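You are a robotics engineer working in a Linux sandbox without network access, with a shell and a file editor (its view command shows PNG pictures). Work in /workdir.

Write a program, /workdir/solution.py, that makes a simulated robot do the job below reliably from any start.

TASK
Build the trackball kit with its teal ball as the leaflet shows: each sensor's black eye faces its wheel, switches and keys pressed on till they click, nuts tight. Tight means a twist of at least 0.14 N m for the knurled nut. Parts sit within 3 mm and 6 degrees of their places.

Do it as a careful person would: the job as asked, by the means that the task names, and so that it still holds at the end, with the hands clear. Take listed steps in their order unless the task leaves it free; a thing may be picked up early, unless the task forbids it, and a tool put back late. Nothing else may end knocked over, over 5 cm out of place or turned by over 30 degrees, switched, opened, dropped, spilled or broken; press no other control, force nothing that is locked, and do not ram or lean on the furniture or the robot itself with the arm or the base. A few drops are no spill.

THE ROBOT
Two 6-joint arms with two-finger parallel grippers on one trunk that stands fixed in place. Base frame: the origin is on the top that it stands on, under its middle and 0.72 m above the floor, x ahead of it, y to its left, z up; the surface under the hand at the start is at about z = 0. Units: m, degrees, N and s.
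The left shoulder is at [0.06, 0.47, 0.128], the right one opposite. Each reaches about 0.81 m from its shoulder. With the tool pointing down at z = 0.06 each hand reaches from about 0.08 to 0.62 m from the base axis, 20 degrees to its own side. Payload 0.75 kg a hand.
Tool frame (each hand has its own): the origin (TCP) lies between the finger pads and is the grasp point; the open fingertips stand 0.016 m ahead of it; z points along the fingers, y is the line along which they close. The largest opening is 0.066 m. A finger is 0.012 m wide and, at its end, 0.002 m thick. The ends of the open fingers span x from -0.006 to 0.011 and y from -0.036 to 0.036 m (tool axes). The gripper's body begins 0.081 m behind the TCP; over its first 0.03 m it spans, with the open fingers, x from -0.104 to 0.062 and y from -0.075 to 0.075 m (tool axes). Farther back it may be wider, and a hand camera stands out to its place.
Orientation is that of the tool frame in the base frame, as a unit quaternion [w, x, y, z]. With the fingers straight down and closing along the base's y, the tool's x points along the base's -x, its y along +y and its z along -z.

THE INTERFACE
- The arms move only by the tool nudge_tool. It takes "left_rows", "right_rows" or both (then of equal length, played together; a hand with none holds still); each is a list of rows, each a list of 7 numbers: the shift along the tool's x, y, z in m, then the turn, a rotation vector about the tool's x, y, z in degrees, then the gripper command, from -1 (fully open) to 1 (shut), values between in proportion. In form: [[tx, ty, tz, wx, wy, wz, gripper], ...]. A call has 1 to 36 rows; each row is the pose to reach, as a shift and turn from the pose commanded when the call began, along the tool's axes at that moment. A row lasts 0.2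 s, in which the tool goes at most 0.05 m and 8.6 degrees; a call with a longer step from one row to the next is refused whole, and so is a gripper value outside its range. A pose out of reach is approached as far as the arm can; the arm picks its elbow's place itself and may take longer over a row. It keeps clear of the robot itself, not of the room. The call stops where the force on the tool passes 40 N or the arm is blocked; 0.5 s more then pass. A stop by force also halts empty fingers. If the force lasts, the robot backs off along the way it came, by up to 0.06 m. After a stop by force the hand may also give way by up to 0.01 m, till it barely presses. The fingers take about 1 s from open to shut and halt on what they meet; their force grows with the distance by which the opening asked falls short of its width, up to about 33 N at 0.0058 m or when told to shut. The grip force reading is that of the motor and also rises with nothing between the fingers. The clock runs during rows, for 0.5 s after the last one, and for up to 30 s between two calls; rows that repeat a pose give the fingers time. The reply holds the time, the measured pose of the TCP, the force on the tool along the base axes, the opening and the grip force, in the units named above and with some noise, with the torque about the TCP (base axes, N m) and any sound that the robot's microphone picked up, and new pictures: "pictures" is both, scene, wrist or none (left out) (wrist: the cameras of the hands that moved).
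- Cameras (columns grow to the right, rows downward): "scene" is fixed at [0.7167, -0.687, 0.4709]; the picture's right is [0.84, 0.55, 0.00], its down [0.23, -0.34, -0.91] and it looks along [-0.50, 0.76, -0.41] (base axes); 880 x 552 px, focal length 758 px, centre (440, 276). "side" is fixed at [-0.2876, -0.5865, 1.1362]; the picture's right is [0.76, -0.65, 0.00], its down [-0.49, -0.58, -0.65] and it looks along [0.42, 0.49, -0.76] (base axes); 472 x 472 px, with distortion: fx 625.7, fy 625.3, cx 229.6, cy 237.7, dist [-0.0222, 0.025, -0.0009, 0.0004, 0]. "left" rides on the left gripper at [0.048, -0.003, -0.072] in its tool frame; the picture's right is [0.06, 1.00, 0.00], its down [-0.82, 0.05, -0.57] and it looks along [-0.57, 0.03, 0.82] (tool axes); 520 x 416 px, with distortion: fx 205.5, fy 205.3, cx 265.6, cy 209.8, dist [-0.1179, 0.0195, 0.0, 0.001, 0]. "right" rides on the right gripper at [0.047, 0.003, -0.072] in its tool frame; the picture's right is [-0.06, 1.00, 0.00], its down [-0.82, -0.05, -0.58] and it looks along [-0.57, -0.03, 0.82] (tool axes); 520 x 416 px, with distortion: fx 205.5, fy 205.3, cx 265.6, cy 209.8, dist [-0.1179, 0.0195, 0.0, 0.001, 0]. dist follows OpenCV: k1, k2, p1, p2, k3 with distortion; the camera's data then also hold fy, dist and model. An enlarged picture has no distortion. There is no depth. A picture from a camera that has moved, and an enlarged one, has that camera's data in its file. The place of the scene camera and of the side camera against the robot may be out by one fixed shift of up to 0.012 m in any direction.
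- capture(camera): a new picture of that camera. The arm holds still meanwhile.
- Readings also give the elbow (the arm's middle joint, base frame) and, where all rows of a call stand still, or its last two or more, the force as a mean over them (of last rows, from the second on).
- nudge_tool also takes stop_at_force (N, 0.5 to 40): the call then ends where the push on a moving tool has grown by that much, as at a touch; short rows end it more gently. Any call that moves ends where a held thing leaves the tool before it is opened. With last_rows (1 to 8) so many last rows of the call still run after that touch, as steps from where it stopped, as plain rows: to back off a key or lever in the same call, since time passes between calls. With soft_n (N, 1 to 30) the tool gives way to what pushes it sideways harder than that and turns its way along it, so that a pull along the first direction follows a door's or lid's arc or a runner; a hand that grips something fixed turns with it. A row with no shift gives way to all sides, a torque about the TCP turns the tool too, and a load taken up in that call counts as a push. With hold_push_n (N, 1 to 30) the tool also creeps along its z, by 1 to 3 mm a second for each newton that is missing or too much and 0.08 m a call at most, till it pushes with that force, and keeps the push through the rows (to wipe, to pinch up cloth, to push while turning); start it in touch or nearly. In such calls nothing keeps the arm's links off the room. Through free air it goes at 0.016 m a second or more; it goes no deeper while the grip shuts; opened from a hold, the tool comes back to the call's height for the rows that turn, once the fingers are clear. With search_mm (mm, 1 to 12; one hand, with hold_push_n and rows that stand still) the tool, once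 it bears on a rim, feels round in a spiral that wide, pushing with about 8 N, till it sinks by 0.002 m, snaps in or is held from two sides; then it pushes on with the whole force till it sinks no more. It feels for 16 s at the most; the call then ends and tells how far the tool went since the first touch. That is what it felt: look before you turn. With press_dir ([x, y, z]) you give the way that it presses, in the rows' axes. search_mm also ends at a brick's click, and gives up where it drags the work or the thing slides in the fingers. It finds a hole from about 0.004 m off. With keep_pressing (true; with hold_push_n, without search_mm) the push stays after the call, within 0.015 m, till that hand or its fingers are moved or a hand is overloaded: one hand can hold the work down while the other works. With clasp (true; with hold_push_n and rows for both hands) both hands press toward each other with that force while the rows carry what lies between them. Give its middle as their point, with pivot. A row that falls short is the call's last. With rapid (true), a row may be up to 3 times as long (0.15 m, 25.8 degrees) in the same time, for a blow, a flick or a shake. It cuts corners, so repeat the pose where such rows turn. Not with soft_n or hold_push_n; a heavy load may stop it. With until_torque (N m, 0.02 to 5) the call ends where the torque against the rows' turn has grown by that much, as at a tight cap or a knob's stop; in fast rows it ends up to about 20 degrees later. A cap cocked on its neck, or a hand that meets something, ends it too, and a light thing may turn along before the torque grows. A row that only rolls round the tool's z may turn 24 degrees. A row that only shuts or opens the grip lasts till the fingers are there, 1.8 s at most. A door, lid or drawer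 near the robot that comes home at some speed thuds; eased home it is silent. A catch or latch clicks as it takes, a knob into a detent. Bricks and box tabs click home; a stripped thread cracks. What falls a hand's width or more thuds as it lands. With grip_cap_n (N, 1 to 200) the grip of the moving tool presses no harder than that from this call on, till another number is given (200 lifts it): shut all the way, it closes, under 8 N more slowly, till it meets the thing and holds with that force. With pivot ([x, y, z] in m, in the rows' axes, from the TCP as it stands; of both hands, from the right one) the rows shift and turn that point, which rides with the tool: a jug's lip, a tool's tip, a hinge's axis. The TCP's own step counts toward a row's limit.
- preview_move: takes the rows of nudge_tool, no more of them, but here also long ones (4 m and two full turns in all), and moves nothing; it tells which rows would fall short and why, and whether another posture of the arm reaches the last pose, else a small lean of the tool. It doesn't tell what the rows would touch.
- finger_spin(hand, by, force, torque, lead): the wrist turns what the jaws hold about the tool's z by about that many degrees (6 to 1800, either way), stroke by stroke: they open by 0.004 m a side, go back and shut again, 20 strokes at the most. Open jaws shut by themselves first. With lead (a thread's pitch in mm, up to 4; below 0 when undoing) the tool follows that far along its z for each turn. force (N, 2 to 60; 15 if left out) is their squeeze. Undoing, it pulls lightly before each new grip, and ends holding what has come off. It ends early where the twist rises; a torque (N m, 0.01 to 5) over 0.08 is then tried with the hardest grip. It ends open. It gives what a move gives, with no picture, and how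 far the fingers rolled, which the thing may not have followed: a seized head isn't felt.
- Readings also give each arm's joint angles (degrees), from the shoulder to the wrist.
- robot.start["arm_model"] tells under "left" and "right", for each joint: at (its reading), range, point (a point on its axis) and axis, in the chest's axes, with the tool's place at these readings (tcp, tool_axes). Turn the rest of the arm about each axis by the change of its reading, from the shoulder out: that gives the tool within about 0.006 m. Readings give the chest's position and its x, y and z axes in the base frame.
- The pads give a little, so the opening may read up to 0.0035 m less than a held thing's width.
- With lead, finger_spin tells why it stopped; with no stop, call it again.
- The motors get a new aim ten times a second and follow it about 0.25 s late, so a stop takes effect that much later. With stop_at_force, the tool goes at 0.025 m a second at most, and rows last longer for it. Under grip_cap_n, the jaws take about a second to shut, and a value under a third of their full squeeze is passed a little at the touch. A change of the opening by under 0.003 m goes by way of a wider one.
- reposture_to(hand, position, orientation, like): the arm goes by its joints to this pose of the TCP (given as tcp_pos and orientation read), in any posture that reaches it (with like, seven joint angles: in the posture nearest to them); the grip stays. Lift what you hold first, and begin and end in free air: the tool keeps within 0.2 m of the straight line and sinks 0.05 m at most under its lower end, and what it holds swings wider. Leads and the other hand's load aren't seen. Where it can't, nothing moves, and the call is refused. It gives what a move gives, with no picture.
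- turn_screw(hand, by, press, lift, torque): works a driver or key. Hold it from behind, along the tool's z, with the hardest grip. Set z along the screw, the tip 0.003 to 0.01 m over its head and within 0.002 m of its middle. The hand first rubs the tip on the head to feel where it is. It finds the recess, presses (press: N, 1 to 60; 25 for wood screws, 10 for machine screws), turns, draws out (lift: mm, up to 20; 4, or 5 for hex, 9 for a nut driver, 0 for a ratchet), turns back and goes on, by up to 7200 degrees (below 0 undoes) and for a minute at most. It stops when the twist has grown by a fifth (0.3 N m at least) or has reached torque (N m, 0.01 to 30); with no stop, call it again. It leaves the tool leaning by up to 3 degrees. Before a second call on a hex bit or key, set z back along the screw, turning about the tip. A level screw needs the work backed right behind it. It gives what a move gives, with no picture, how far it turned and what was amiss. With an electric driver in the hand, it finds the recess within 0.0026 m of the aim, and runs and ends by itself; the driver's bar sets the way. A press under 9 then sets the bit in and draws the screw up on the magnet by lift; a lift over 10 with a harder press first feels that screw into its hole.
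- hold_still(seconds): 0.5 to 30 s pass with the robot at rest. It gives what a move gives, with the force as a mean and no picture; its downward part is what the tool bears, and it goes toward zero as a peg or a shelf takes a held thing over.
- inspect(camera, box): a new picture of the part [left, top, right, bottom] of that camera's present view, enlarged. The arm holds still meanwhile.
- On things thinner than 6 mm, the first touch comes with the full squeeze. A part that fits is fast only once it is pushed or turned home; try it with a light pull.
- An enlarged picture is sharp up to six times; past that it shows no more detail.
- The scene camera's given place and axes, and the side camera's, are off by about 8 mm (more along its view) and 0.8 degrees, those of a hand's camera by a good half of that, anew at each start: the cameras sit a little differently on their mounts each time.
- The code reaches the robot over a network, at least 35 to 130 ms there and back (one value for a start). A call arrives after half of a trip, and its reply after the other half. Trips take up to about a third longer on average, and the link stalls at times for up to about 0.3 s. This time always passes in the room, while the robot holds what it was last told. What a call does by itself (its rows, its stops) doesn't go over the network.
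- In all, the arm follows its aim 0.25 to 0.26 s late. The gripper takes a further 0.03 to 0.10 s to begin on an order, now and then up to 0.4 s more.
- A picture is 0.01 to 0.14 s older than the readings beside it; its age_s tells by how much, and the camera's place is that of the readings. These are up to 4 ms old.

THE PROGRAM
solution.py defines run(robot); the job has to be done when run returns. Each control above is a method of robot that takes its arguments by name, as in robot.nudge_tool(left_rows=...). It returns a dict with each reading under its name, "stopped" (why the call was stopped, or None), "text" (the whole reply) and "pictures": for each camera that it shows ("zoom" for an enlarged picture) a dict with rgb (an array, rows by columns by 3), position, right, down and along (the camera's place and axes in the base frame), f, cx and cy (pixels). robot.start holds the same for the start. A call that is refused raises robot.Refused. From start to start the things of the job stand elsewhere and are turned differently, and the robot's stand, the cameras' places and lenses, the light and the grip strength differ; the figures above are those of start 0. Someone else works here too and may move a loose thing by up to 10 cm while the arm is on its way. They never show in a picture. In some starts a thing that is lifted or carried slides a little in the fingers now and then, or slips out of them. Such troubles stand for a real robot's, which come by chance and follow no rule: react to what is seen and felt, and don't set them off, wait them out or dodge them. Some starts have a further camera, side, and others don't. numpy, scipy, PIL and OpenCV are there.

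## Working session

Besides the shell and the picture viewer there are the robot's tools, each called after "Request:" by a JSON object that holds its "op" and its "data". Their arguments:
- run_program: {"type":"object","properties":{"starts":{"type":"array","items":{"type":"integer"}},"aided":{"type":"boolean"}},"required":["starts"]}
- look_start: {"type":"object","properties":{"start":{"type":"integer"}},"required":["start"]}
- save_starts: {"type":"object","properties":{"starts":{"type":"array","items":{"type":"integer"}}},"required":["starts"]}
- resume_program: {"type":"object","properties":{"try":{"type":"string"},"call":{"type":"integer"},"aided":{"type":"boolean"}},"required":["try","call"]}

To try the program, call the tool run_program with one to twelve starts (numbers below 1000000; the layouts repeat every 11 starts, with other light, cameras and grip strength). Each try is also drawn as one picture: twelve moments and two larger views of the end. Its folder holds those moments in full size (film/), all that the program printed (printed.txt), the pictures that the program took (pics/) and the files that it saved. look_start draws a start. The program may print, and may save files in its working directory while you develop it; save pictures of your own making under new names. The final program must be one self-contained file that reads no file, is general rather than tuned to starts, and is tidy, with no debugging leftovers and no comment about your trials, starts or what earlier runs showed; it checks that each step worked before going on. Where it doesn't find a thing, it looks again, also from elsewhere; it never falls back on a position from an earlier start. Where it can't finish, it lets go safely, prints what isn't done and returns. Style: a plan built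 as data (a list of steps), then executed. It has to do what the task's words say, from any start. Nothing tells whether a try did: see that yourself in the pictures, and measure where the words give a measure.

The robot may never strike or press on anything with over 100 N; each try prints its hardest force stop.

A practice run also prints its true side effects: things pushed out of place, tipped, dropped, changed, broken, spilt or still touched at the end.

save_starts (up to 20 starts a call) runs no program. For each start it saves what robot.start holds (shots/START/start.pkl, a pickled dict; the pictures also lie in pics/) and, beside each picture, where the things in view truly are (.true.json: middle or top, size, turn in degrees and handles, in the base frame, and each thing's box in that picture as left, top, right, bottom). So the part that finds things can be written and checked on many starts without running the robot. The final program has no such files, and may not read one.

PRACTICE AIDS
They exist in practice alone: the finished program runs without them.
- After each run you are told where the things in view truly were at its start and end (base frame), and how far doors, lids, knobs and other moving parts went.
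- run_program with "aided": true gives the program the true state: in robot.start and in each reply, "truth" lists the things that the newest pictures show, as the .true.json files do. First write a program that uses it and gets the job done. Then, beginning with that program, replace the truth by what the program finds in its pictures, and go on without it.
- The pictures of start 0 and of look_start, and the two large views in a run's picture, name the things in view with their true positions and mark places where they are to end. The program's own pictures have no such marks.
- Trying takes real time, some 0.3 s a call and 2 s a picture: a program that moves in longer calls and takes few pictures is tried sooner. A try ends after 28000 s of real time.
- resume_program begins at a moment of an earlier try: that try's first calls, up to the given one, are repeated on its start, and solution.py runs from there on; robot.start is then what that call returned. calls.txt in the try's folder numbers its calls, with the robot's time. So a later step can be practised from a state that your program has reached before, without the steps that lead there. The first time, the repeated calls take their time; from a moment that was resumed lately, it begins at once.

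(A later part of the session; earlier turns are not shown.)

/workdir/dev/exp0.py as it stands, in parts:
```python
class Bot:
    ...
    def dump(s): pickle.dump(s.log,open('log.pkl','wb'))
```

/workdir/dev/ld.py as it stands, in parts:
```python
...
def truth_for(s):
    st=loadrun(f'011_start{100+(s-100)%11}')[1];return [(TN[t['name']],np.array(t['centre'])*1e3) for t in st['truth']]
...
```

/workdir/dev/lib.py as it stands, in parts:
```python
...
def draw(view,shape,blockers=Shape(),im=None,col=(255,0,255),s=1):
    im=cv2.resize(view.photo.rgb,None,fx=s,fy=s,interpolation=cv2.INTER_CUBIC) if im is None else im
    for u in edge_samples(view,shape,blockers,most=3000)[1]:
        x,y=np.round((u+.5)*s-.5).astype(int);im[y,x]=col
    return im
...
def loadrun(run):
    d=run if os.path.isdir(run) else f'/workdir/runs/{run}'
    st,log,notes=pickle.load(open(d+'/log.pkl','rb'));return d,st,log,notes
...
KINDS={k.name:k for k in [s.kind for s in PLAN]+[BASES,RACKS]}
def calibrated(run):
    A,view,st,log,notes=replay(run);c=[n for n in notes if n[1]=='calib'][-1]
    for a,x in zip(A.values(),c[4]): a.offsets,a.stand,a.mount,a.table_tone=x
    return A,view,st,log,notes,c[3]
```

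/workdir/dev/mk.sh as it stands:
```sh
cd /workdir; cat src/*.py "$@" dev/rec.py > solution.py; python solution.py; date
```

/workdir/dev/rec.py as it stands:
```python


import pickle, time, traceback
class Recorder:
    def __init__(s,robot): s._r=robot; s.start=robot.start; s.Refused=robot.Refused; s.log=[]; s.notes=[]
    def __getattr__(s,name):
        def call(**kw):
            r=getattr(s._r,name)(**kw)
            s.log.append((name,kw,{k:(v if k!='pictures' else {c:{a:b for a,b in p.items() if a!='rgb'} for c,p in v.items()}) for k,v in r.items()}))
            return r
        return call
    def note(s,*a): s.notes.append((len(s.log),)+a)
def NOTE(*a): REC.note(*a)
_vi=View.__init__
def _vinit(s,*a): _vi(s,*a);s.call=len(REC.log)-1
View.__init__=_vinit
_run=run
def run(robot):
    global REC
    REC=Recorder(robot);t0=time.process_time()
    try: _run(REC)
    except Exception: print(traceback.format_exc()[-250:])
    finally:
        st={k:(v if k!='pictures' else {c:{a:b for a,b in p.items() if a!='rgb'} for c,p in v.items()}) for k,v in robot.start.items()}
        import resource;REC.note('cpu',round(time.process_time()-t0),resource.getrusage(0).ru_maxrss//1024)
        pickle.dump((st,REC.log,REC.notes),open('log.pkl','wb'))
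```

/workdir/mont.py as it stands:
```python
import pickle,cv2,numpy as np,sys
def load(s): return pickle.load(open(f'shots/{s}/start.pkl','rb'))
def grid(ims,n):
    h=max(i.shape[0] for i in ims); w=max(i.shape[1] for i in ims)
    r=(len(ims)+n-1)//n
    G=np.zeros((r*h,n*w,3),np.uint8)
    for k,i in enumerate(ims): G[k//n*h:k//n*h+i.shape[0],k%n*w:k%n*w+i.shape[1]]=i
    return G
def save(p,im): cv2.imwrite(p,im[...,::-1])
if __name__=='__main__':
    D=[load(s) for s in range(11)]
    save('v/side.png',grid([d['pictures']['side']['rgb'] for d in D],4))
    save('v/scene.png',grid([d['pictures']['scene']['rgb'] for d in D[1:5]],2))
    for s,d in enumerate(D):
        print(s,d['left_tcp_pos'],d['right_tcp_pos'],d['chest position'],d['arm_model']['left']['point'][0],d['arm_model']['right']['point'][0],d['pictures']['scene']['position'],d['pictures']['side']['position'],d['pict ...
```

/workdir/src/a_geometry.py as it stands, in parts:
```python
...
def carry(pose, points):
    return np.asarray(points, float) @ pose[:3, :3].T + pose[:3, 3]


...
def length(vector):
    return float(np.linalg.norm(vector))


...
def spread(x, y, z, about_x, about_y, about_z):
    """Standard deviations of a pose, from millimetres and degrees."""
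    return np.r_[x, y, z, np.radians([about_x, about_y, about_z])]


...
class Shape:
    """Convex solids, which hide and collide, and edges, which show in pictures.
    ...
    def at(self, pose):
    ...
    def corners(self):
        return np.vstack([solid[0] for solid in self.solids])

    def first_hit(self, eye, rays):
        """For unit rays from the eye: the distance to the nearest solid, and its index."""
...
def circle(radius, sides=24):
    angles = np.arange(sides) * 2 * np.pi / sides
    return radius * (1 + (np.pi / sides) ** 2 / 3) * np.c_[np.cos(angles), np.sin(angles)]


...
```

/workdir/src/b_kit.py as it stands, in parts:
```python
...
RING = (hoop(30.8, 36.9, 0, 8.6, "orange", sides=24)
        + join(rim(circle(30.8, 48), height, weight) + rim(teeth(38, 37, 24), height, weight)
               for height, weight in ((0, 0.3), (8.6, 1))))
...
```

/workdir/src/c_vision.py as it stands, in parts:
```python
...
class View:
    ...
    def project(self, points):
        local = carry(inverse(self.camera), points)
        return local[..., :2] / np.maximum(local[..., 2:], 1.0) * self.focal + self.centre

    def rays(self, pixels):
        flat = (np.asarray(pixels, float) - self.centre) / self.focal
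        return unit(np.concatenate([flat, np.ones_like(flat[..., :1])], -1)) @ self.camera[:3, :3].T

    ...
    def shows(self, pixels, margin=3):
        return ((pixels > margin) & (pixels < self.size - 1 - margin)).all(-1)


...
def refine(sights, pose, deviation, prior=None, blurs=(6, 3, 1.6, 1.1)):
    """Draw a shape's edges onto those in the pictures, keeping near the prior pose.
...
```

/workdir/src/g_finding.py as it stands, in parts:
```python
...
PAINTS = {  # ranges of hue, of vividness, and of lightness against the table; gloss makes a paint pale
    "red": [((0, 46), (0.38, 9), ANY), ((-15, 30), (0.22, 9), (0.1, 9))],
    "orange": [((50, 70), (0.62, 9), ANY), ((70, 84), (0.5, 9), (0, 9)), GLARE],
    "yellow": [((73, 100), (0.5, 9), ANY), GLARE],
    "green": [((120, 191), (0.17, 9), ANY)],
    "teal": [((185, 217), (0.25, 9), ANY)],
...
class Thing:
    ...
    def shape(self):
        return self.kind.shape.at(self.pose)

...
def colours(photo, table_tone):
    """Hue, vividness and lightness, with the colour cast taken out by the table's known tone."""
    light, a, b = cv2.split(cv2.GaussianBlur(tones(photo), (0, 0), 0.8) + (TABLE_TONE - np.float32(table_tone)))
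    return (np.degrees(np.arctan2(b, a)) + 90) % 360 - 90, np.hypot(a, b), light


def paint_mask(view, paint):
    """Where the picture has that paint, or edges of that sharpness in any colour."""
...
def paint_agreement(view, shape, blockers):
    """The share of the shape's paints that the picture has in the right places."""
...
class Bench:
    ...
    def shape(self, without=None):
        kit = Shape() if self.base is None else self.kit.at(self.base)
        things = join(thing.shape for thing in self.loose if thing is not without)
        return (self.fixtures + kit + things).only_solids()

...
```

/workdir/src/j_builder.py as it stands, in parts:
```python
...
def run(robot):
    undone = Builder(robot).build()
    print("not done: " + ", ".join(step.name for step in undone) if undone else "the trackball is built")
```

```bash
cd /workdir; sh dev/mk.sh; cd dev; for s in 1 2 3 4; do timeout 500 python3 smoke.py $s 2>&1 | tail -3 & done; wait
```

```text
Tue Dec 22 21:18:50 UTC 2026
4 527 left 7 ['the sensor is not where it was seen', 'the fingers caught a fork beside the', 'the fingers caught a fork beside the', 'the yellow switch is not where it wa', 'the yellow key has not clicked home', 'the yellow key has not clicked home', 'the yellow key has not clicked home', 'the yellow key has not clicked home', 'the yellow key has not clicked home', '']
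2 579 left 0 ['the red switch has not clicked home', 'the yellow key has not clicked home', '']
1 699 left 0 ['the sensor is not where it was seen', 'the sensor is not where it was seen', 'the fingers caught a fork beside the', 'the yellow switch has not clicked ho', 'the yellow switch has not clicked ho', 'the yellow switch has not clicked ho', '']
3 820 left 0 ['the sensor is not where it was seen', 'the sensor is not where it was seen', 'the fingers caught a fork beside the', 'the fingers caught a fork beside the', 'the fingers caught a fork beside the', 'the red switch has not clicked home', 'the red switch is not where it was s', 'the red switch has not clicked home', 'the red switch has not clicked home', 'the yellow switch has not clicked ho', 'the yellow key has not clicked home', 'the base is not where it was seen', '']
```

Request:
{"op": "run_program", "data": {"starts": [253,254,255,256,257,258,259,260,261,262,263]}}

```text
start 253: the program ran to its end; ended at 1431 s after 1100 calls; force stops 0; side effects: none; picture: runs/028_start253/film.png
truly, at the start (base frame, m): trackball base middle [0.285, 0.037, 0.036], turned -89.0 degrees; slotted roller middle [0.225, 0.332, 0.032], turned -93.0 degrees; slotted roller middle [0.265, 0.33, 0.032], turned -93.0 degrees; idler roller middle [0.305, 0.336, 0.032], turned -93.0 degrees; wheel sensor middle [0.267, -0.078, 0.015], turned -75.0 degrees; wheel sensor middle [0.157, 0.335, 0.015], turned 139.0 degrees; top plate middle [0.398, 0.288, 0.008], turned -90.0 degrees; thumb wheel ring middle [0.489, 0.485, 0.005], turned 52.0 degrees; resin ball middle [0.352, -0.102, 0.026], turned -174.0 degrees; switch board middle [0.353, -0.278, 0.007], turned -15.0 degrees; wrist rest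 middle [0.075, -0.152, 0.012], turned 176.0 degrees; knurled nut middle [0.147, 0.266, 0.008], turned -159.0 degrees; knurled nut middle [0.481, 0.348, 0.008], turned -83.0 degrees; key switch middle [0.244, -0.217, 0.011], turned -164.0 degrees; key switch middle [0.288, 0.147, 0.011], turned 128.0 degrees; key cap middle [0.344, 0.186, 0.008], turned -106.0 degrees
truly, at the end (base frame, m): trackball base middle [0.284, 0.039, 0.036], turned -88.0 degrees; slotted roller middle [0.32, 0.065, 0.035], turned -178.0 degrees; slotted roller middle [0.356, 0.032, 0.035], turned -88.0 degrees; idler roller middle [0.313, 0.023, 0.035], turned -43.0 degrees; wheel sensor middle [0.357, 0.0, 0.031], turned -88.0 degrees; wheel sensor middle [0.288, 0.063, 0.031], turned -177.0 degrees; top plate middle [0.331, 0.041, 0.056], turned -88.0 degrees; thumb wheel ring middle [0.33, 0.041, 0.062], turned -36.0 degrees; resin ball middle [0.33, 0.041, 0.056], turned -167.0 degrees; switch board middle [0.254, 0.038, 0.028], turned -87.0 degrees; wrist rest middle [0.209, 0.037, 0.028], turned 92.0 degrees; knurled nut middle [0.333, -0.016, 0.065], turned 14.0 degrees; knurled nut middle [0.328, 0.098, 0.065], turned -148.0 degrees; key switch middle [0.253, 0.066, 0.034], turned 93.0 degrees; key switch middle [0.256, 0.01, 0.034], turned 92.0 degrees; key cap middle [0.253, 0.066, 0.046], turned -178.0 degrees
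the trackball is built

start 254: the program ran to its end; ended at 1926 s after 1431 calls; force stops 0; side effects: none; picture: runs/028_start254/film.png
truly, at the start (base frame, m): trackball base middle [0.305, 0.0, 0.036], turned -90.0 degrees; slotted roller middle [0.237, 0.209, 0.032], turned -90.0 degrees; slotted roller middle [0.277, 0.209, 0.032], turned -90.0 degrees; idler roller middle [0.317, 0.218, 0.032], turned -90.0 degrees; wheel sensor middle [0.485, 0.217, 0.015], turned 40.0 degrees; wheel sensor middle [0.304, -0.205, 0.015], turned -85.0 degrees; top plate middle [0.495, 0.228, 0.008], turned 165.0 degrees; thumb wheel ring middle [0.438, 0.382, 0.005], turned 137.0 degrees; resin ball middle [0.406, -0.171, 0.033], turned -77.0 degrees; switch board middle [0.058, -0.144, 0.007], turned 117.0 degrees; wrist rest middle [0.4, -0.361, 0.012], turned 120.0 degrees; knurled nut middle [0.093, -0.034, 0.008], turned -136.0 degrees; knurled nut middle [0.129, 0.234, 0.008], turned 99.0 degrees; key switch middle [0.368, 0.16, 0.011], turned 178.0 degrees; key switch middle [0.281, -0.135, 0.011], turned -155.0 degrees; key cap middle [0.146, 0.007, 0.008], turned -122.0 degrees
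truly, at the end (base frame, m): trackball base middle [0.304, -0.001, 0.036], turned -91.0 degrees; slotted roller middle [0.341, 0.024, 0.035], turned 179.0 degrees; slotted roller middle [0.375, -0.01, 0.035], turned -91.0 degrees; idler roller middle [0.333, -0.019, 0.035], turned -46.0 degrees; wheel sensor middle [0.309, 0.024, 0.031], turned 179.0 degrees; wheel sensor middle [0.374, -0.044, 0.031], turned -91.0 degrees; top plate middle [0.351, -0.001, 0.056], turned 89.0 degrees; thumb wheel ring middle [0.351, 0.0, 0.062], turned 158.0 degrees; resin ball middle [0.351, -0.001, 0.056], turned -167.0 degrees; switch board middle [0.275, -0.001, 0.028], turned -90.0 degrees; wrist rest middle [0.229, 0.001, 0.028], turned -91.0 degrees; knurled nut middle [0.351, 0.056, 0.065], turned 173.0 degrees; knurled nut middle [0.35, -0.058, 0.065], turned -28.0 degrees; key switch middle [0.275, 0.027, 0.034], turned 90.0 degrees; key switch middle [0.275, -0.029, 0.034], turned -90.0 degrees; key cap middle [0.275, 0.027, 0.046], turned 179.0 degrees
setback: the red key is not where it was seen
the trackball is built

start 255: the program ran to its end; ended at 1557 s after 1187 calls; force stops 0; side effects: none; picture: runs/028_start255/film.png
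truly, at the start (base frame, m): trackball base middle [0.295, -0.009, 0.036], turned -93.0 degrees; slotted roller middle [0.237, 0.235, 0.032], turned -83.0 degrees; slotted roller middle [0.276, 0.24, 0.032], turned -83.0 degrees; idler roller middle [0.315, 0.255, 0.032], turned -83.0 degrees; wheel sensor middle [0.32, 0.342, 0.015], turned 125.0 degrees; wheel sensor middle [0.182, 0.286, 0.015], turned 93.0 degrees; top plate middle [0.417, 0.164, 0.008], turned -86.0 degrees; thumb wheel ring middle [0.417, 0.353, 0.005], turned 33.0 degrees; resin ball middle [0.268, -0.189, 0.026], turned -94.0 degrees; switch board middle [0.126, -0.032, 0.007], turned -60.0 degrees; wrist rest middle [0.348, -0.181, 0.012], turned -83.0 degrees; knurled nut middle [0.124, 0.14, 0.008], turned 26.0 degrees; knurled nut middle [0.113, 0.085, 0.008], turned -105.0 degrees; key switch middle [0.241, -0.123, 0.011], turned 108.0 degrees; key switch middle [0.316, -0.295, 0.011], turned 102.0 degrees; key cap middle [0.493, -0.267, 0.008], turned 46.0 degrees
truly, at the end (base frame, m): trackball base middle [0.29, -0.009, 0.036], turned -93.0 degrees; slotted roller middle [0.328, 0.014, 0.035], turned 177.0 degrees; slotted roller middle [0.361, -0.022, 0.035], turned -93.0 degrees; idler roller middle [0.319, -0.028, 0.035], turned -48.0 degrees; wheel sensor middle [0.36, -0.055, 0.031], turned -93.0 degrees; wheel sensor middle [0.296, 0.015, 0.031], turned 177.0 degrees; top plate middle [0.337, -0.011, 0.056], turned -93.0 degrees; thumb wheel ring middle [0.337, -0.011, 0.062], turned -85.0 degrees; resin ball middle [0.337, -0.011, 0.056], turned -90.0 degrees; switch board middle [0.261, -0.007, 0.028], turned -93.0 degrees; wrist rest middle [0.216, -0.006, 0.028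], turned -93.0 degrees; knurled nut middle [0.334, -0.068, 0.065], turned -58.0 degrees; knurled nut middle [0.339, 0.046, 0.065], turned -86.0 degrees; key switch middle [0.263, 0.021, 0.034], turned 87.0 degrees; key switch middle [0.26, -0.035, 0.034], turned 178.0 degrees; key cap middle [0.263, 0.021, 0.046], turned 88.0 degrees
the trackball is built

start 256: the program ran to its end; ended at 1450 s after 1093 calls; force stops 0; side effects: none; picture: runs/028_start256/film.png
truly, at the start (base frame, m): trackball base middle [0.283, -0.001, 0.036], turned -91.0 degrees; slotted roller middle [0.179, 0.233, 0.032], turned -81.0 degrees; slotted roller middle [0.218, 0.239, 0.032], turned -81.0 degrees; idler roller middle [0.256, 0.255, 0.032], turned -81.0 degrees; wheel sensor middle [0.295, -0.173, 0.015], turned 130.0 degrees; wheel sensor middle [0.374, 0.123, 0.025], turned 170.0 degrees; top plate middle [0.362, 0.18, 0.008], turned -90.0 degrees; thumb wheel ring middle [0.503, 0.271, 0.005], turned -142.0 degrees; resin ball middle [0.201, -0.17, 0.026], turned 60.0 degrees; switch board middle [0.046, -0.113, 0.007], turned 165.0 degrees; wrist rest middle [0.079, -0.258, 0.012], turned 154.0 degrees; knurled nut middle [0.396, 0.286, 0.008], turned 68.0 degrees; knurled nut middle [0.109, 0.103, 0.008], turned 0.0 degrees; key switch middle [0.407, 0.079, 0.011], turned -24.0 degrees; key switch middle [0.292, -0.119, 0.011], turned -35.0 degrees; key cap middle [0.39, -0.249, 0.008], turned 21.0 degrees
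truly, at the end (base frame, m): trackball base middle [0.282, 0.001, 0.036], turned -89.0 degrees; slotted roller middle [0.32, 0.026, 0.035], turned -179.0 degrees; slotted roller middle [0.353, -0.008, 0.035], turned -89.0 degrees; idler roller middle [0.312, -0.016, 0.035], turned -45.0 degrees; wheel sensor middle [0.287, 0.026, 0.031], turned -179.0 degrees; top plate middle [0.328, 0.003, 0.056], turned -89.0 degrees; thumb wheel ring middle [0.328, 0.003, 0.062], turned 143.0 degrees; resin ball middle [0.329, 0.002, 0.056], turned 50.0 degrees; switch board middle [0.252, 0.001, 0.028], turned -89.0 degrees; wrist rest middle [0.207, 0.001, 0.028], turned 91.0 degrees; knurled nut middle [0.328, 0.059, 0.065], turned -46.0 degrees; knurled nut middle [0.329, -0.055, 0.065], turned -88.0 degrees; key switch middle [0.252, 0.029, 0.034], turned -90.0 degrees; key switch middle [0.253, -0.027, 0.034], turned 1.0 degrees; key cap middle [0.252, 0.029, 0.046], turned -89.0 degrees; key cap middle [0.253, -0.027, 0.046], turned 1.0 degrees
the trackball is built

start 257: the program ran to its end; ended at 1465 s after 1139 calls; force stops 0; side effects: none; picture: runs/028_start257/film.png
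truly, at the start (base frame, m): trackball base middle [0.311, 0.08, 0.036], turned -90.0 degrees; slotted roller middle [0.234, 0.286, 0.032], turned -93.0 degrees; slotted roller middle [0.274, 0.284, 0.032], turned -93.0 degrees; idler roller middle [0.314, 0.292, 0.032], turned -93.0 degrees; wheel sensor middle [0.217, -0.032, 0.015], turned -172.0 degrees; wheel sensor middle [0.42, 0.368, 0.025], turned -24.0 degrees; top plate middle [0.44, 0.297, 0.008], turned -95.0 degrees; thumb wheel ring middle [0.288, 0.383, 0.005], turned 177.0 degrees; resin ball middle [0.332, -0.103, 0.026], turned 12.0 degrees; switch board middle [0.118, 0.122, 0.007], turned 88.0 degrees; wrist rest middle [0.408, -0.241, 0.012], turned -177.0 degrees; knurled nut middle [0.164, 0.21, 0.008], turned 144.0 degrees; knurled nut middle [0.609, 0.363, 0.008], turned 25.0 degrees; key switch middle [0.338, -0.042, 0.011], turned 12.0 degrees; key switch middle [0.439, 0.052, 0.011], turned 165.0 degrees; key cap middle [0.31, -0.17, 0.008], turned 155.0 degrees
truly, at the end (base frame, m): trackball base middle [0.308, 0.084, 0.036], turned -88.0 degrees; slotted roller middle [0.344, 0.11, 0.035], turned -178.0 degrees; slotted roller middle [0.38, 0.076, 0.035], turned -88.0 degrees; idler roller middle [0.338, 0.068, 0.035], turned -42.0 degrees; wheel sensor middle [0.311, 0.108, 0.031], turned -178.0 degrees; wheel sensor middle [0.38, 0.045, 0.031], turned -88.0 degrees; top plate middle [0.354, 0.086, 0.056], turned -88.0 degrees; thumb wheel ring middle [0.355, 0.086, 0.062], turned 85.0 degrees; resin ball middle [0.355, 0.085, 0.056], turned 54.0 degrees; switch board middle [0.279, 0.082, 0.028], turned -88.0 degrees; wrist rest middle [0.233, 0.081, 0.028], turned 92.0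 degrees; knurled nut middle [0.353, 0.142, 0.065], turned 122.0 degrees; knurled nut middle [0.357, 0.028, 0.065], turned 59.0 degrees; key switch middle [0.278, 0.11, 0.034], turned -178.0 degrees; key switch middle [0.28, 0.054, 0.034], turned 93.0 degrees; key cap middle [0.278, 0.11, 0.046], turned 92.0 degrees
setback: the yellow key is not where it was seen
the trackball is built

start 258: the program ran to its end; ended at 1545 s after 1170 calls; force stops 0; side effects: none; picture: runs/028_start258/film.png
truly, at the start (base frame, m): trackball base middle [0.295, -0.015, 0.036], turned -90.0 degrees; slotted roller middle [0.244, 0.247, 0.032], turned -91.0 degrees; slotted roller middle [0.284, 0.246, 0.032], turned -91.0 degrees; idler roller middle [0.325, 0.255, 0.032], turned -91.0 degrees; wheel sensor middle [0.13, 0.267, 0.015], turned 73.0 degrees; wheel sensor middle [0.431, 0.013, 0.015], turned 171.0 degrees; top plate middle [0.473, 0.246, 0.008], turned -130.0 degrees; thumb wheel ring middle [0.284, 0.441, 0.005], turned 168.0 degrees; resin ball middle [0.1, -0.144, 0.026], turned -162.0 degrees; switch board middle [0.153, -0.219, 0.007], turned 7.0 degrees; wrist rest middle [0.404, -0.352, 0.012], turned 24.0 degrees; knurled nut middle [0.161, 0.26, 0.008], turned 34.0 degrees; knurled nut middle [0.231, 0.333, 0.008], turned -134.0 degrees; key switch middle [0.452, -0.069, 0.011], turned 55.0 degrees; key switch middle [0.248, 0.106, 0.011], turned 139.0 degrees; key cap middle [0.118, 0.102, 0.008], turned 105.0 degrees
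truly, at the end (base frame, m): trackball base middle [0.292, -0.019, 0.036], turned -93.0 degrees; slotted roller middle [0.331, 0.004, 0.035], turned 177.0 degrees; slotted roller middle [0.362, -0.032, 0.035], turned -94.0 degrees; idler roller middle [0.32, -0.038, 0.035], turned 132.0 degrees; wheel sensor middle [0.361, -0.065, 0.031], turned -93.0 degrees; wheel sensor middle [0.298, 0.006, 0.031], turned 177.0 degrees; top plate middle [0.339, -0.021, 0.056], turned -93.0 degrees; thumb wheel ring middle [0.339, -0.022, 0.062], turned -11.0 degrees; resin ball middle [0.339, -0.021, 0.056], turned 171.0 degrees; switch board middle [0.263, -0.017, 0.028], turned -93.0 degrees; wrist rest middle [0.218, -0.014, 0.028], turned 87.0 degrees; knurled nut middle [0.342, 0.035, 0.065], turned 23.0 degrees; knurled nut middle [0.335, -0.078, 0.065], turned 103.0 degrees; key switch middle [0.264, 0.011, 0.034], turned 177.0 degrees; key switch middle [0.261, -0.045, 0.034], turned 87.0 degrees; key cap middle [0.264, 0.011, 0.046], turned 87.0 degrees
the trackball is built

start 259: the program ran to its end; ended at 1416 s after 1123 calls; force stops 0; side effects: none; picture: runs/028_start259/film.png
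truly, at the start (base frame, m): trackball base middle [0.305, -0.035, 0.036], turned 1.0 degrees; slotted roller middle [0.246, 0.231, 0.032], turned -78.0 degrees; slotted roller middle [0.285, 0.239, 0.032], turned -78.0 degrees; idler roller middle [0.322, 0.257, 0.032], turned -78.0 degrees; wheel sensor middle [0.412, 0.353, 0.015], turned 27.0 degrees; wheel sensor middle [0.138, 0.087, 0.015], turned -47.0 degrees; top plate middle [0.101, 0.263, 0.008], turned -107.0 degrees; thumb wheel ring middle [0.368, 0.445, 0.005], turned 13.0 degrees; resin ball middle [0.293, -0.249, 0.026], turned 14.0 degrees; switch board middle [0.136, -0.22, 0.007], turned -19.0 degrees; wrist rest middle [0.425, -0.296, 0.012], turned 123.0 degrees; knurled nut middle [0.469, 0.192, 0.008], turned 115.0 degrees; knurled nut middle [0.214, 0.351, 0.008], turned -178.0 degrees; key switch middle [0.058, -0.049, 0.011], turned -59.0 degrees; key switch middle [0.344, -0.192, 0.011], turned -74.0 degrees; key cap middle [0.412, 0.196, 0.008], turned -133.0 degrees
truly, at the end (base frame, m): trackball base middle [0.301, -0.03, 0.036], turned 0.0 degrees; slotted roller middle [0.276, 0.006, 0.035], turned -89.0 degrees; slotted roller middle [0.31, 0.041, 0.035], turned 0.0 degrees; idler roller middle [0.319, -0.001, 0.035], turned -135.0 degrees; wheel sensor middle [0.343, 0.041, 0.031], turned 0.0 degrees; wheel sensor middle [0.276, -0.026, 0.031], turned -90.0 degrees; top plate middle [0.3, 0.016, 0.056], turned 1.0 degrees; thumb wheel ring middle [0.301, 0.016, 0.062], turned -7.0 degrees; resin ball middle [0.301, 0.016, 0.056], turned 36.0 degrees; switch board middle [0.302, -0.06, 0.028], turned 1.0 degrees; wrist rest middle [0.302, -0.105, 0.028], turned 1.0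 degrees; knurled nut middle [0.244, 0.016, 0.065], turned -5.0 degrees; knurled nut middle [0.358, 0.016, 0.065], turned 100.0 degrees; key switch middle [0.274, -0.06, 0.034], turned 91.0 degrees; key switch middle [0.33, -0.06, 0.034], turned 1.0 degrees; key cap middle [0.274, -0.06, 0.046], turned -179.0 degrees
setback: the red key is not where it was seen
the trackball is built

start 260: the program ran to its end; ended at 1629 s after 1221 calls; force stops 0; side effects: none; picture: runs/028_start260/film.png
truly, at the start (base frame, m): trackball base middle [0.331, 0.007, 0.036], turned -88.0 degrees; slotted roller middle [0.171, 0.223, 0.032], turned -54.0 degrees; slotted roller middle [0.203, 0.246, 0.032], turned -54.0 degrees; idler roller middle [0.23, 0.278, 0.032], turned -54.0 degrees; wheel sensor middle [0.255, -0.111, 0.015], turned 117.0 degrees; wheel sensor middle [0.404, 0.153, 0.025], turned 115.0 degrees; top plate middle [0.428, 0.209, 0.008], turned -89.0 degrees; thumb wheel ring middle [0.293, 0.427, 0.005], turned 28.0 degrees; resin ball middle [0.333, -0.139, 0.026], turned 134.0 degrees; switch board middle [0.126, -0.101, 0.007], turned -90.0 degrees; wrist rest middle [0.149, -0.242, 0.012], turned -62.0 degrees; knurled nut middle [0.191, -0.088, 0.008], turned -54.0 degrees; knurled nut middle [0.173, 0.371, 0.008], turned -156.0 degrees; key switch middle [0.179, 0.006, 0.011], turned 28.0 degrees; key switch middle [0.304, -0.222, 0.011], turned 93.0 degrees; key cap middle [0.437, -0.24, 0.008], turned 74.0 degrees
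truly, at the end (base frame, m): trackball base middle [0.33, 0.004, 0.036], turned -90.0 degrees; slotted roller middle [0.401, -0.005, 0.035], turned -90.0 degrees; slotted roller middle [0.368, 0.029, 0.035], turned -180.0 degrees; idler roller middle [0.36, -0.013, 0.035], turned -45.0 degrees; wheel sensor middle [0.401, -0.038, 0.031], turned -90.0 degrees; wheel sensor middle [0.335, 0.028, 0.031], turned -180.0 degrees; top plate middle [0.377, 0.005, 0.056], turned -90.0 degrees; thumb wheel ring middle [0.377, 0.004, 0.062], turned -143.0 degrees; resin ball middle [0.377, 0.004, 0.056], turned 141.0 degrees; switch board middle [0.301, 0.004, 0.028], turned -90.0 degrees; wrist rest middle [0.256, 0.004, 0.028], turned 90.0 degrees; knurled nut middle [0.376, 0.061, 0.065], turned -60.0 degrees; knurled nut middle [0.377, -0.053, 0.065], turned -40.0 degrees; key switch middle [0.301, 0.032, 0.034], turned -1.0 degrees; key switch middle [0.301, -0.024, 0.034], turned -180.0 degrees; key cap middle [0.301, 0.032, 0.046], turned 90.0 degrees
setback: the switch board is not where it was seen
the trackball is built

start 261: the program ran to its end; ended at 1629 s after 1196 calls; force stops 0; side effects: none; picture: runs/028_start261/film.png
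truly, at the start (base frame, m): trackball base middle [0.305, -0.02, 0.036], turned -87.0 degrees; slotted roller middle [0.209, 0.185, 0.032], turned -76.0 degrees; slotted roller middle [0.248, 0.194, 0.032], turned -76.0 degrees; idler roller middle [0.285, 0.213, 0.032], turned -76.0 degrees; wheel sensor middle [0.436, 0.062, 0.015], turned 124.0 degrees; wheel sensor middle [0.393, 0.323, 0.015], turned -138.0 degrees; top plate middle [0.447, 0.214, 0.008], turned -107.0 degrees; thumb wheel ring middle [0.367, 0.394, 0.005], turned 23.0 degrees; resin ball middle [0.428, -0.17, 0.033], turned -85.0 degrees; switch board middle [0.147, -0.085, 0.007], turned 78.0 degrees; wrist rest middle [0.135, -0.218, 0.012], turned 156.0 degrees; knurled nut middle [0.083, 0.139, 0.008], turned 29.0 degrees; knurled nut middle [0.142, 0.153, 0.008], turned -144.0 degrees; key switch middle [0.406, -0.24, 0.011], turned 127.0 degrees; key switch middle [0.475, -0.052, 0.011], turned -141.0 degrees; key cap middle [0.465, -0.313, 0.008], turned -52.0 degrees
truly, at the end (base frame, m): trackball base middle [0.302, -0.021, 0.036], turned -88.0 degrees; slotted roller middle [0.339, 0.005, 0.035], turned -178.0 degrees; slotted roller middle [0.374, -0.027, 0.035], turned -88.0 degrees; idler roller middle [0.332, -0.037, 0.035], turned 137.0 degrees; wheel sensor middle [0.306, 0.004, 0.031], turned -177.0 degrees; wheel sensor middle [0.375, -0.06, 0.031], turned -88.0 degrees; top plate middle [0.349, -0.019, 0.056], turned -88.0 degrees; thumb wheel ring middle [0.349, -0.02, 0.062], turned -111.0 degrees; resin ball middle [0.349, -0.019, 0.056], turned -73.0 degrees; switch board middle [0.273, -0.022, 0.028], turned -87.0 degrees; wrist rest middle [0.228, -0.024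, 0.028], turned 92.0 degrees; knurled nut middle [0.346, 0.038, 0.065], turned 8.0 degrees; knurled nut middle [0.351, -0.076, 0.065], turned -179.0 degrees; key switch middle [0.271, 0.006, 0.034], turned -177.0 degrees; key cap middle [0.271, 0.006, 0.046], turned -177.0 degrees; key cap middle [0.274, -0.05, 0.046], turned 3.0 degrees
setback: stopped in row 10 (left hand): the held thing left the tool; the commanded pose is now the measured one
the trackball is built

start 262: the program ran to its end; ended at 1685 s after 1313 calls; force stops 0; side effects: none; picture: runs/028_start262/film.png
truly, at the start (base frame, m): trackball base middle [0.355, 0.078, 0.036], turned 176.0 degrees; slotted roller middle [0.217, 0.301, 0.032], turned -90.0 degrees; slotted roller middle [0.257, 0.301, 0.032], turned -90.0 degrees; idler roller middle [0.297, 0.31, 0.032], turned -90.0 degrees; wheel sensor middle [0.178, 0.309, 0.015], turned 102.0 degrees; wheel sensor middle [0.489, 0.365, 0.015], turned 36.0 degrees; top plate middle [0.389, 0.294, 0.008], turned -84.0 degrees; thumb wheel ring middle [0.499, 0.476, 0.005], turned 44.0 degrees; resin ball middle [0.427, -0.137, 0.026], turned 145.0 degrees; switch board middle [0.181, -0.089, 0.007], turned 85.0 degrees; wrist rest middle [0.32, -0.196, 0.012], turned 91.0 degrees; knurled nut middle [0.118, 0.351, 0.008], turned -81.0 degrees; knurled nut middle [0.309, 0.505, 0.008], turned 101.0 degrees; key switch middle [0.139, -0.006, 0.011], turned 129.0 degrees; key switch middle [0.164, 0.146, 0.011], turned 115.0 degrees; key cap middle [0.232, 0.155, 0.008], turned 146.0 degrees
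truly, at the end (base frame, m): trackball base middle [0.352, 0.081, 0.036], turned 173.0 degrees; slotted roller middle [0.372, 0.041, 0.035], turned 83.0 degrees; slotted roller middle [0.335, 0.012, 0.035], turned 173.0 degrees; idler roller middle [0.331, 0.055, 0.035], turned -142.0 degrees; wheel sensor middle [0.376, 0.074, 0.031], turned 83.0 degrees; wheel sensor middle [0.302, 0.016, 0.031], turned 173.0 degrees; top plate middle [0.346, 0.034, 0.056], turned -7.0 degrees; thumb wheel ring middle [0.346, 0.034, 0.062], turned 31.0 degrees; resin ball middle [0.346, 0.035, 0.056], turned 165.0 degrees; switch board middle [0.355, 0.11, 0.028], turned 173.0 degrees; wrist rest middle [0.361, 0.155, 0.028], turned -7.0 degrees; knurled nut middle [0.29, 0.042, 0.065], turned -140.0 degrees; knurled nut middle [0.403, 0.028, 0.065], turned -34.0 degrees; key switch middle [0.383, 0.107, 0.034], turned 173.0 degrees; key switch middle [0.327, 0.113, 0.034], turned 83.0 degrees; key cap middle [0.383, 0.107, 0.046], turned 173.0 degrees
setback: the first sensor does not go in
the trackball is built

start 263: the program ran to its end; ended at 2239 s after 1712 calls; force stops 0; side effects: none; picture: runs/028_start263/film.png
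truly, at the start (base frame, m): trackball base middle [0.311, -0.02, 0.036], turned -90.0 degrees; slotted roller middle [0.192, 0.203, 0.032], turned -87.0 degrees; slotted roller middle [0.232, 0.204, 0.032], turned -87.0 degrees; idler roller middle [0.272, 0.216, 0.032], turned -87.0 degrees; wheel sensor middle [0.326, 0.271, 0.015], turned 20.0 degrees; wheel sensor middle [0.224, 0.371, 0.015], turned 164.0 degrees; top plate middle [0.424, 0.155, 0.008], turned -86.0 degrees; thumb wheel ring middle [0.488, 0.318, 0.005], turned -4.0 degrees; resin ball middle [0.282, -0.154, 0.026], turned -158.0 degrees; switch board middle [0.225, -0.296, 0.007], turned -155.0 degrees; wrist rest middle [0.055, -0.206, 0.012], turned 38.0 degrees; knurled nut middle [0.324, 0.329, 0.008], turned 92.0 degrees; knurled nut middle [0.074, -0.001, 0.008], turned -120.0 degrees; key switch middle [0.176, 0.044, 0.011], turned -90.0 degrees; key switch middle [0.323, 0.093, 0.011], turned 81.0 degrees; key cap middle [0.345, -0.19, 0.008], turned -7.0 degrees
truly, at the end (base frame, m): trackball base middle [0.309, -0.021, 0.036], turned -91.0 degrees; slotted roller middle [0.347, 0.004, 0.035], turned 179.0 degrees; slotted roller middle [0.38, -0.03, 0.035], turned -91.0 degrees; idler roller middle [0.339, -0.038, 0.035], turned 134.0 degrees; wheel sensor middle [0.314, 0.003, 0.031], turned 179.0 degrees; wheel sensor middle [0.38, -0.063, 0.031], turned -91.0 degrees; top plate middle [0.356, -0.021, 0.056], turned -91.0 degrees; thumb wheel ring middle [0.488, 0.318, 0.005], turned -4.0 degrees; resin ball middle [0.282, -0.154, 0.026], turned -158.0 degrees; switch board middle [0.28, -0.02, 0.028], turned -91.0 degrees; wrist rest middle [0.055, -0.206, 0.012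], turned 38.0 degrees; knurled nut middle [0.356, 0.036, 0.065], turned 2.0 degrees; knurled nut middle [0.355, -0.078, 0.065], turned -60.0 degrees; key switch middle [0.281, 0.008, 0.034], turned -90.0 degrees; key switch middle [0.28, -0.048, 0.034], turned 89.0 degrees; key cap middle [0.281, 0.008, 0.046], turned 89.0 degrees
setback: the red switch is not where it was seen
setback: no ring was found
setback: no ring was found
setback: no ring was found
setback: no ring was found
setback: no ring was found
not done: ring, ball, wrist rest
```

```bash
cd /workdir/dev; python3 ld.py 028; python3 - <<'E'
from lib import *
d,st,log,notes=loadrun('028_start263')
for n in notes:
    if n[1]=='lead' and any(k=='ring' for k,_,_ in n[4]) and length(n[2][:2]-[488,318])<90: print(n[0],n[2].round(),round(n[3]),[(a,round(b,2)) for a,b,_ in n[4]],n[5]+1)
    if n[1]=='setback': print(n)
E
```

```text
253 calls 169 leads 57 n 17 MISS [] FALSE []
254 calls 231 leads 99 n 16 MISS [('sensor', array([485., 217.,  15.]))] FALSE []
    near sensor [499. 226.  12.] 31 [('yellow switch', 0.04), ('yellow key', 0.02), ('top plate', 0.77)] call 156
    near sensor [481. 237.  12.] 20 [('ring', 0.0)] call 159
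    near sensor [510. 231.  12.] 22 [('ring', 0.0)] call 158
    near sensor [490. 218.  12.] 15 [('sensor', 0.31)] call 155
    near sensor [452. 228.  12.] 6 [('red switch', 0.0)] call 157
    near sensor [442. 240.  12.] 6 [('sensor', 0.0), ('nut', 0.04)] call 184
    near sensor [492. 219.  12.] 16 [('sensor', 0.31), ('nut', 0.08)] call 180
    near sensor [442. 240.  12.] 6 [('sensor', 0.0)] call 227
    near sensor [493. 219.  12.] 17 [('sensor', 0.3)] call 224
255 calls 179 leads 65 n 17 MISS [] FALSE []
256 calls 197 leads 82 n 17 MISS [] FALSE []
257 calls 198 leads 79 n 17 MISS [] FALSE []
258 calls 188 leads 71 n 17 MISS [] FALSE []
259 calls 160 leads 54 n 17 MISS [] FALSE []
260 calls 193 leads 75 n 17 MISS [] FALSE []
261 calls 168 leads 58 n 17 MISS [] FALSE []
262 calls 181 leads 66 n 17 MISS [] FALSE []
263 calls 217 leads 87 n 16 MISS [('ring', array([488., 318.,   5.]))] FALSE []
    near ring [483. 322.  12.] 40 [('wrist rest', 0.01)] call 166
    near ring [474. 318.  12.] 38 [('ring', 0.14)] call 165
    near ring [486. 324.  12.] 30 [('ring', 0.29)] call 167
    near ring [481. 318.  12.] 44 [('top plate', 0.02), ('ring', 0.14)] call 203
    near ring [480. 317.  12.] 46 [('ring', 0.19)] call 217
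base true [(0.44, '254:39'), (0.47, '257:40'), (0.51, '263:39')] false [(0.07, '253:44'), (0.06, '262:44'), (0.05, '255:44'), (0.04, '258:44')]
rack true [(0.13, '258:76'), (0.18, '257:76'), (0.19, '254:76')] false [(0.03, '260:73'), (0.01, '263:71'), (0.01, '262:73'), (0.01, '261:73')]
top plate true [(0.09, '257:192'), (0.35, '257:197'), (0.35, '263:197')] false [(0.26, '263:189'), (0.08, '263:185'), (0.06, '258:120'), (0.04, '263:183')]
wrist rest true [(0.04, '254:97'), (0.56, '260:94'), (0.61, '255:105')] false [(0.28, '256:170'), (0.25, '259:146'), (0.22, '262:152'), (0.19, '263:158')]
switch board true [(0.56, '254:116'), (0.6, '260:122'), (0.63, '256:127')] false [(0.03, '257:112'), (0.03, '255:140'), (0.02, '263:87'), (0.02, '259:89')]
ring true [(0.14, '263:165'), (0.14, '263:203'), (0.19, '263:217')] false [(0.03, '257:170'), (0.03, '257:168'), (0.01, '263:153'), (0.01, '263:151')]
teal ball true [(0.67, '263:115'), (0.7, '257:111'), (0.71, '262:108')] false [(0.09, '254:87'), (0.08, '261:92'), (0.08, '256:84'), (0.08, '255:88')]
red key true [(0.74, '254:139'), (0.82, '261:96'), (0.83, '255:96')] false [(0.04, '256:156'), (0.02, '263:171'), (0.02, '261:148'), (0.01, '255:155')]
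yellow key true [(0.7, '263:120'), (0.82, '259:121'), (0.84, '254:102')] false [(0.08, '263:160'), (0.04, '263:132'), (0.02, '263:154'), (0.01, '263:90')]
red switch true [(0.63, '262:125'), (0.68, '258:127'), (0.7, '259:118')] false [(0.17, '262:132'), (0.15, '262:116'), (0.15, '260:142'), (0.15, '254:132')]
yellow switch true [(0.48, '263:130'), (0.61, '257:137'), (0.66, '261:131')] false [(0.35, '255:123'), (0.16, '253:108'), (0.15, '263:104'), (0.15, '262:109')]
sensor true [(0.3, '254:224'), (0.31, '254:155'), (0.31, '254:180')] false [(0.17, '263:105'), (0.15, '257:157'), (0.15, '253:107'), (0.14, '262:117')]
nut true [(0.43, '260:176'), (0.43, '260:193'), (0.44, '262:179')] false [(0.31, '262:174'), (0.3, '262:177'), (0.28, '256:189'), (0.26, '263:194')]
175 [474. 318.  12.] 38 [('ring', 0.14)] 165
175 [486. 324.  12.] 30 [('ring', 0.29)] 167
207 [481. 318.  12.] 44 [('top plate', 0.02), ('ring', 0.14)] 203
217 [480. 317.  12.] 46 [('ring', 0.19)] 217
(485, 'setback', 'the red switch is not where it was seen')
1240 [474. 322.  12.] 39 [('ring', 0.14)] 1238
1240 [485. 324.  12.] 30 [('ring', 0.14)] 1240
1256 [479. 320.  12.] 44 [('ring', 0.15)] 1256
1272 [479. 320.  12.] 46 [('ring', 0.15)] 1272
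(1272, 'setback', 'no ring was found')
1345 [477. 323.  12.] 42 [('ring', 0.17)] 1343
1345 [486. 324.  12.] 30 [('ring', 0.14)] 1345
1365 [477. 320.  12.] 46 [('ring', 0.14)] 1363
1383 [478. 320.  12.] 46 [('ring', 0.15)] 1381
(1383, 'setback', 'no ring was found')
1457 [479. 322.  12.] 39 [('ring', 0.14)] 1456
1474 [481. 322.  12.] 42 [('ring', 0.14)] 1471
1490 [480. 321.  12.] 44 [('ring', 0.15)] 1488
(1490, 'setback', 'no ring was found')
1555 [474. 321.  12.] 39 [('ring', 0.15)] 1553
1555 [486. 324.  12.] 30 [('ring', 0.14)] 1555
1573 [479. 321.  12.] 44 [('ring', 0.14)] 1571
1593 [477. 321.  12.] 47 [('ring', 0.14)] 1593
(1593, 'setback', 'no ring was found')
1668 [471. 327.  12.] 12 [('ring', 0.14)] 1666
1686 [478. 320.  12.] 46 [('ring', 0.15)] 1686
1706 [477. 320.  12.] 46 [('ring', 0.15)] 1704
(1706, 'setback', 'no ring was found')
```

View /workdir/runs/028_start263/film.png

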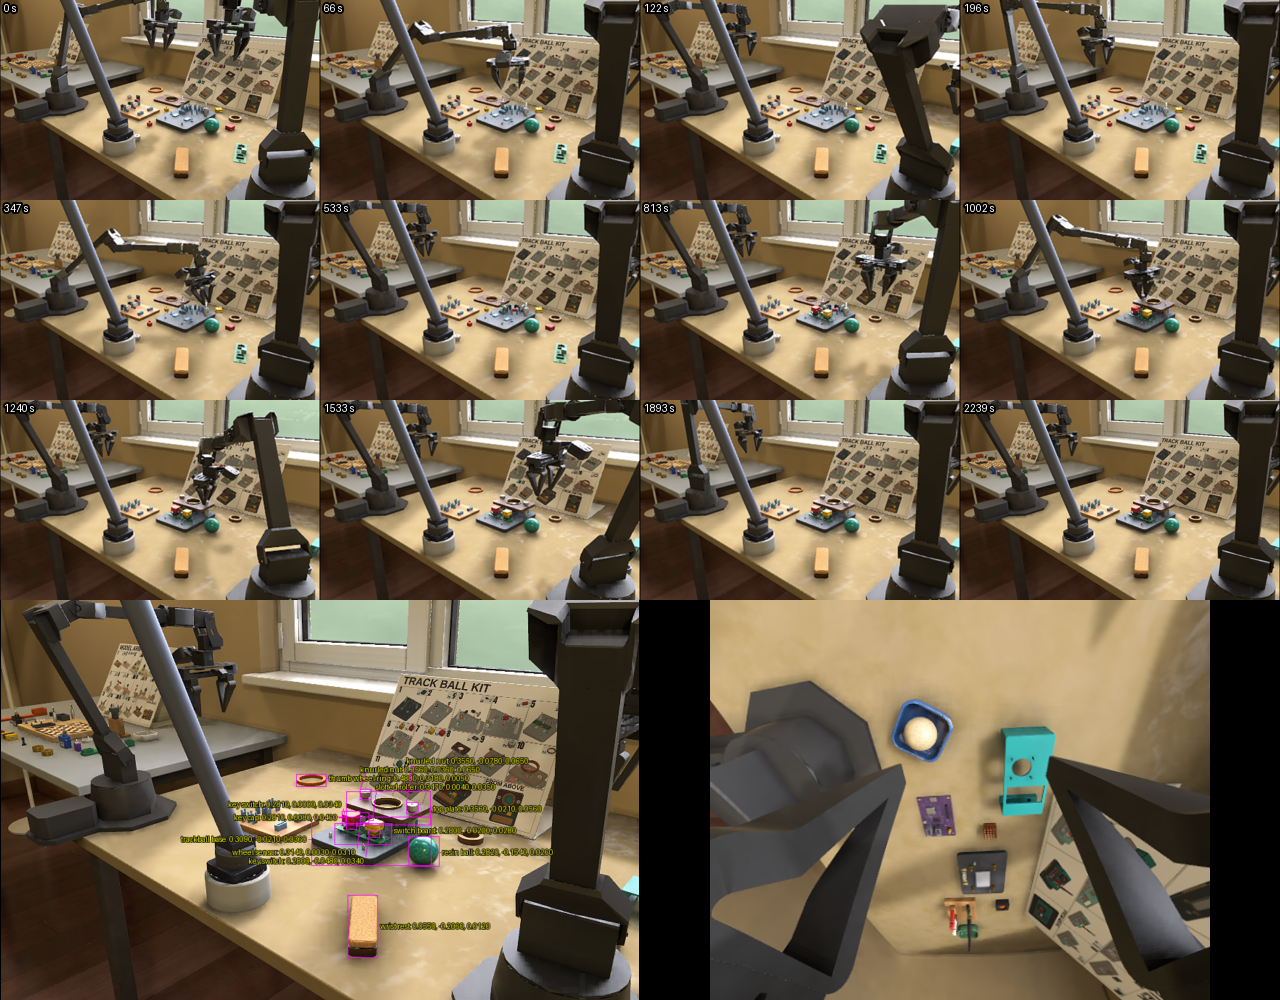

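```bash
cd /workdir/dev; cat > rg.py <<'E'
from lib import *
A,view,st,log,notes,base=calibrated('028_start263');ims=[]
print(A['left'].table_tone,A['right'].table_tone)
for n in notes:
    if n[1]=='lead' and n[5]+1 in (165,167,1238):
        v=view(n[5]);k,l,p=max(n[4],key=lambda x:x[1])
        f=refine([(v,RING,Shape())],p,spread(10,10,5,1,1,10));ag=paint_agreement(v,RING.at(f.pose),Shape())
        h,vi,li=colours(v.photo,tuple(v.arm.table_tone))
        px=np.int32(v.project(carry(f.pose,np.c_[circle(34),np.full(24,8.6)])))
        print(n[5]+1,l,f.quality,f.all_round,ag,[np.percentile(x[px[:,1],px[:,0]],[10,50,90]) for x in(h,vi,li)],np.median(v.rgb[px[:,1],px[:,0]],0),np.median(v.rgb,(0,1)))
        ims+=[draw(v,RING.at(f.pose))]
save('v/a.png',grid(ims,3))
E
python3 rg.py
```

```text
[5.26 0.16 0.34] [5.3 0.1 0.3]
165 0.142575414873693 0.8452166984413098 0.7887543049344219 0.17983487848429988 [array([70.27, 72.15, 74.24]), array([0.34, 0.36, 0.38]), array([0.13, 0.14, 0.16])] [255.  209.  142.5] [240. 200. 143.]
167 0.28876077475279804 0.8372792891655845 0.7786204967321713 0.37554458475191166 [array([79.71, 82.66, 85.41]), array([0.29, 0.31, 0.33]), array([0.17, 0.19, 0.2 ])] [255.  226.  154.5] [245. 202. 147.]
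1238 0.14167831190226482 0.8397036397727895 0.7886989427642804 0.18682451085100032 [array([76.29, 78.95, 81.33]), array([0.31, 0.32, 0.35]), array([0.16, 0.17, 0.19])] [255.  219.  150.5] [251. 210. 150.]
```

View /workdir/dev/v/a.png

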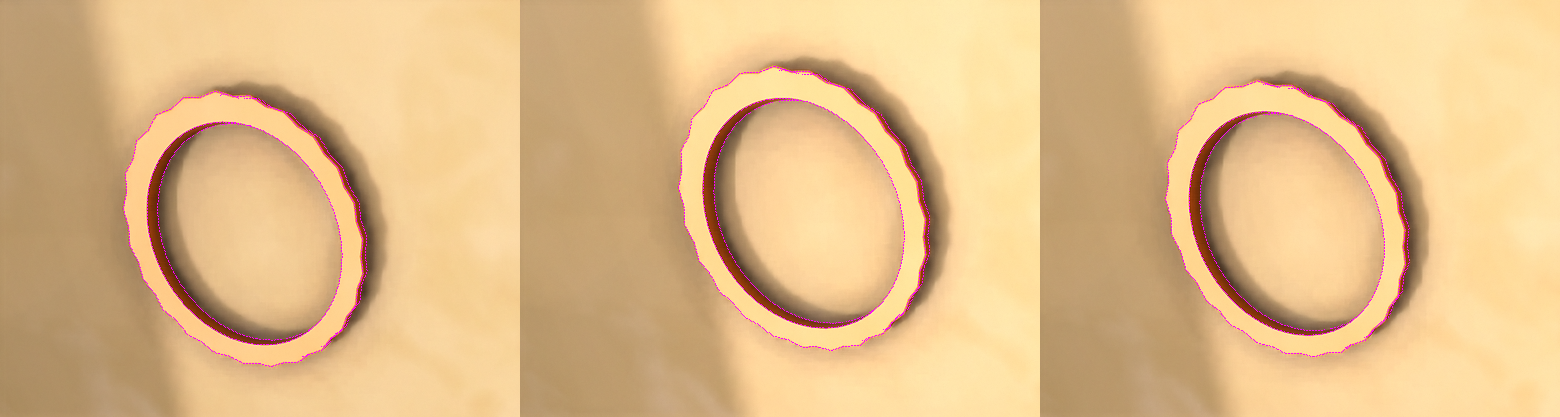

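```bash
cd /workdir/dev; cp -r ../src ../old/src_028; cat > pa.py <<'E'
from lib import *
from ld import truth_for
from multiprocessing import Pool
def counts(view,shape):
    outline = view.project(shape.corners())
    pixels = np.stack(np.meshgrid(*np.linspace(outline.min(0), outline.max(0), 40).T), -1).reshape(-1, 2)
    pixels = pixels[view.shows(pixels)]
    _, which = (shape + view.fingers).first_hit(view.eye, view.rays(pixels));out=[]
    C=colours(view.photo,tuple(view.arm.table_tone))
    for paint in {solid[3] for solid in shape.solids} & set(PAINTS):
        own = np.isin(which, [k for k, solid in enumerate(shape.solids) if solid[3] == paint])
        if own.any():
            ix=tuple(np.int32(pixels[own]).T[::-1]);out.append((paint,paint_mask(view, paint)[ix],np.float16([c[ix] for c in C]),view.rgb[ix].max(1)))
    return out
def one(run):
    A,view,st,log,notes,base=calibrated(run);s=int(run.split('start')[1]);tr=truth_for(s);R=[]
    first=[n for n in notes if n[1]=='loose'][0];got=[(k,l,carry(p,KINDS[k].middle)) for k,l,p in first[2]]
    c0=[n[0] for n in notes if n[1]=='calib'][-1]
    for n in notes:
        if n[1]=='lead' and c0<n[0]<=first[0]:
            v=view(n[5])
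            for k,l,p in n[4]:
                f=refine([(v,KINDS[k].shape,Shape())],p,spread(.1,.1,.1,.1,.1,.1),blurs=(1.1,))
                if f.all_round<.25 or f.samples<30: continue
                c=carry(p,KINDS[k].middle)
                ok=any(g[0]==k and length(g[2]-c)<10 for g in got) or k not in [g[0] for g in got] and any(k.endswith(t) and length(x-c)<15 for t,x in tr)
                R.append((k,ok,l,f.all_round,counts(v,KINDS[k].shape.at(p)),f'{s}:{n[5]+1}'))
    return R
if __name__=='__main__':
    runs=[r for a in sys.argv[1:] for r in sorted(glob.glob(f'/workdir/runs/{a}_*'))]
    with Pool(4) as p: R=sum(p.map(one,runs),[])
    pickle.dump(R,open('pa.pkl','wb'));print(len(R))
E
nproc; time python3 pa.py 022 024 028
```

```text
2
940
real	0m26.209s
user	0m47.741s
sys	0m1.308s
```

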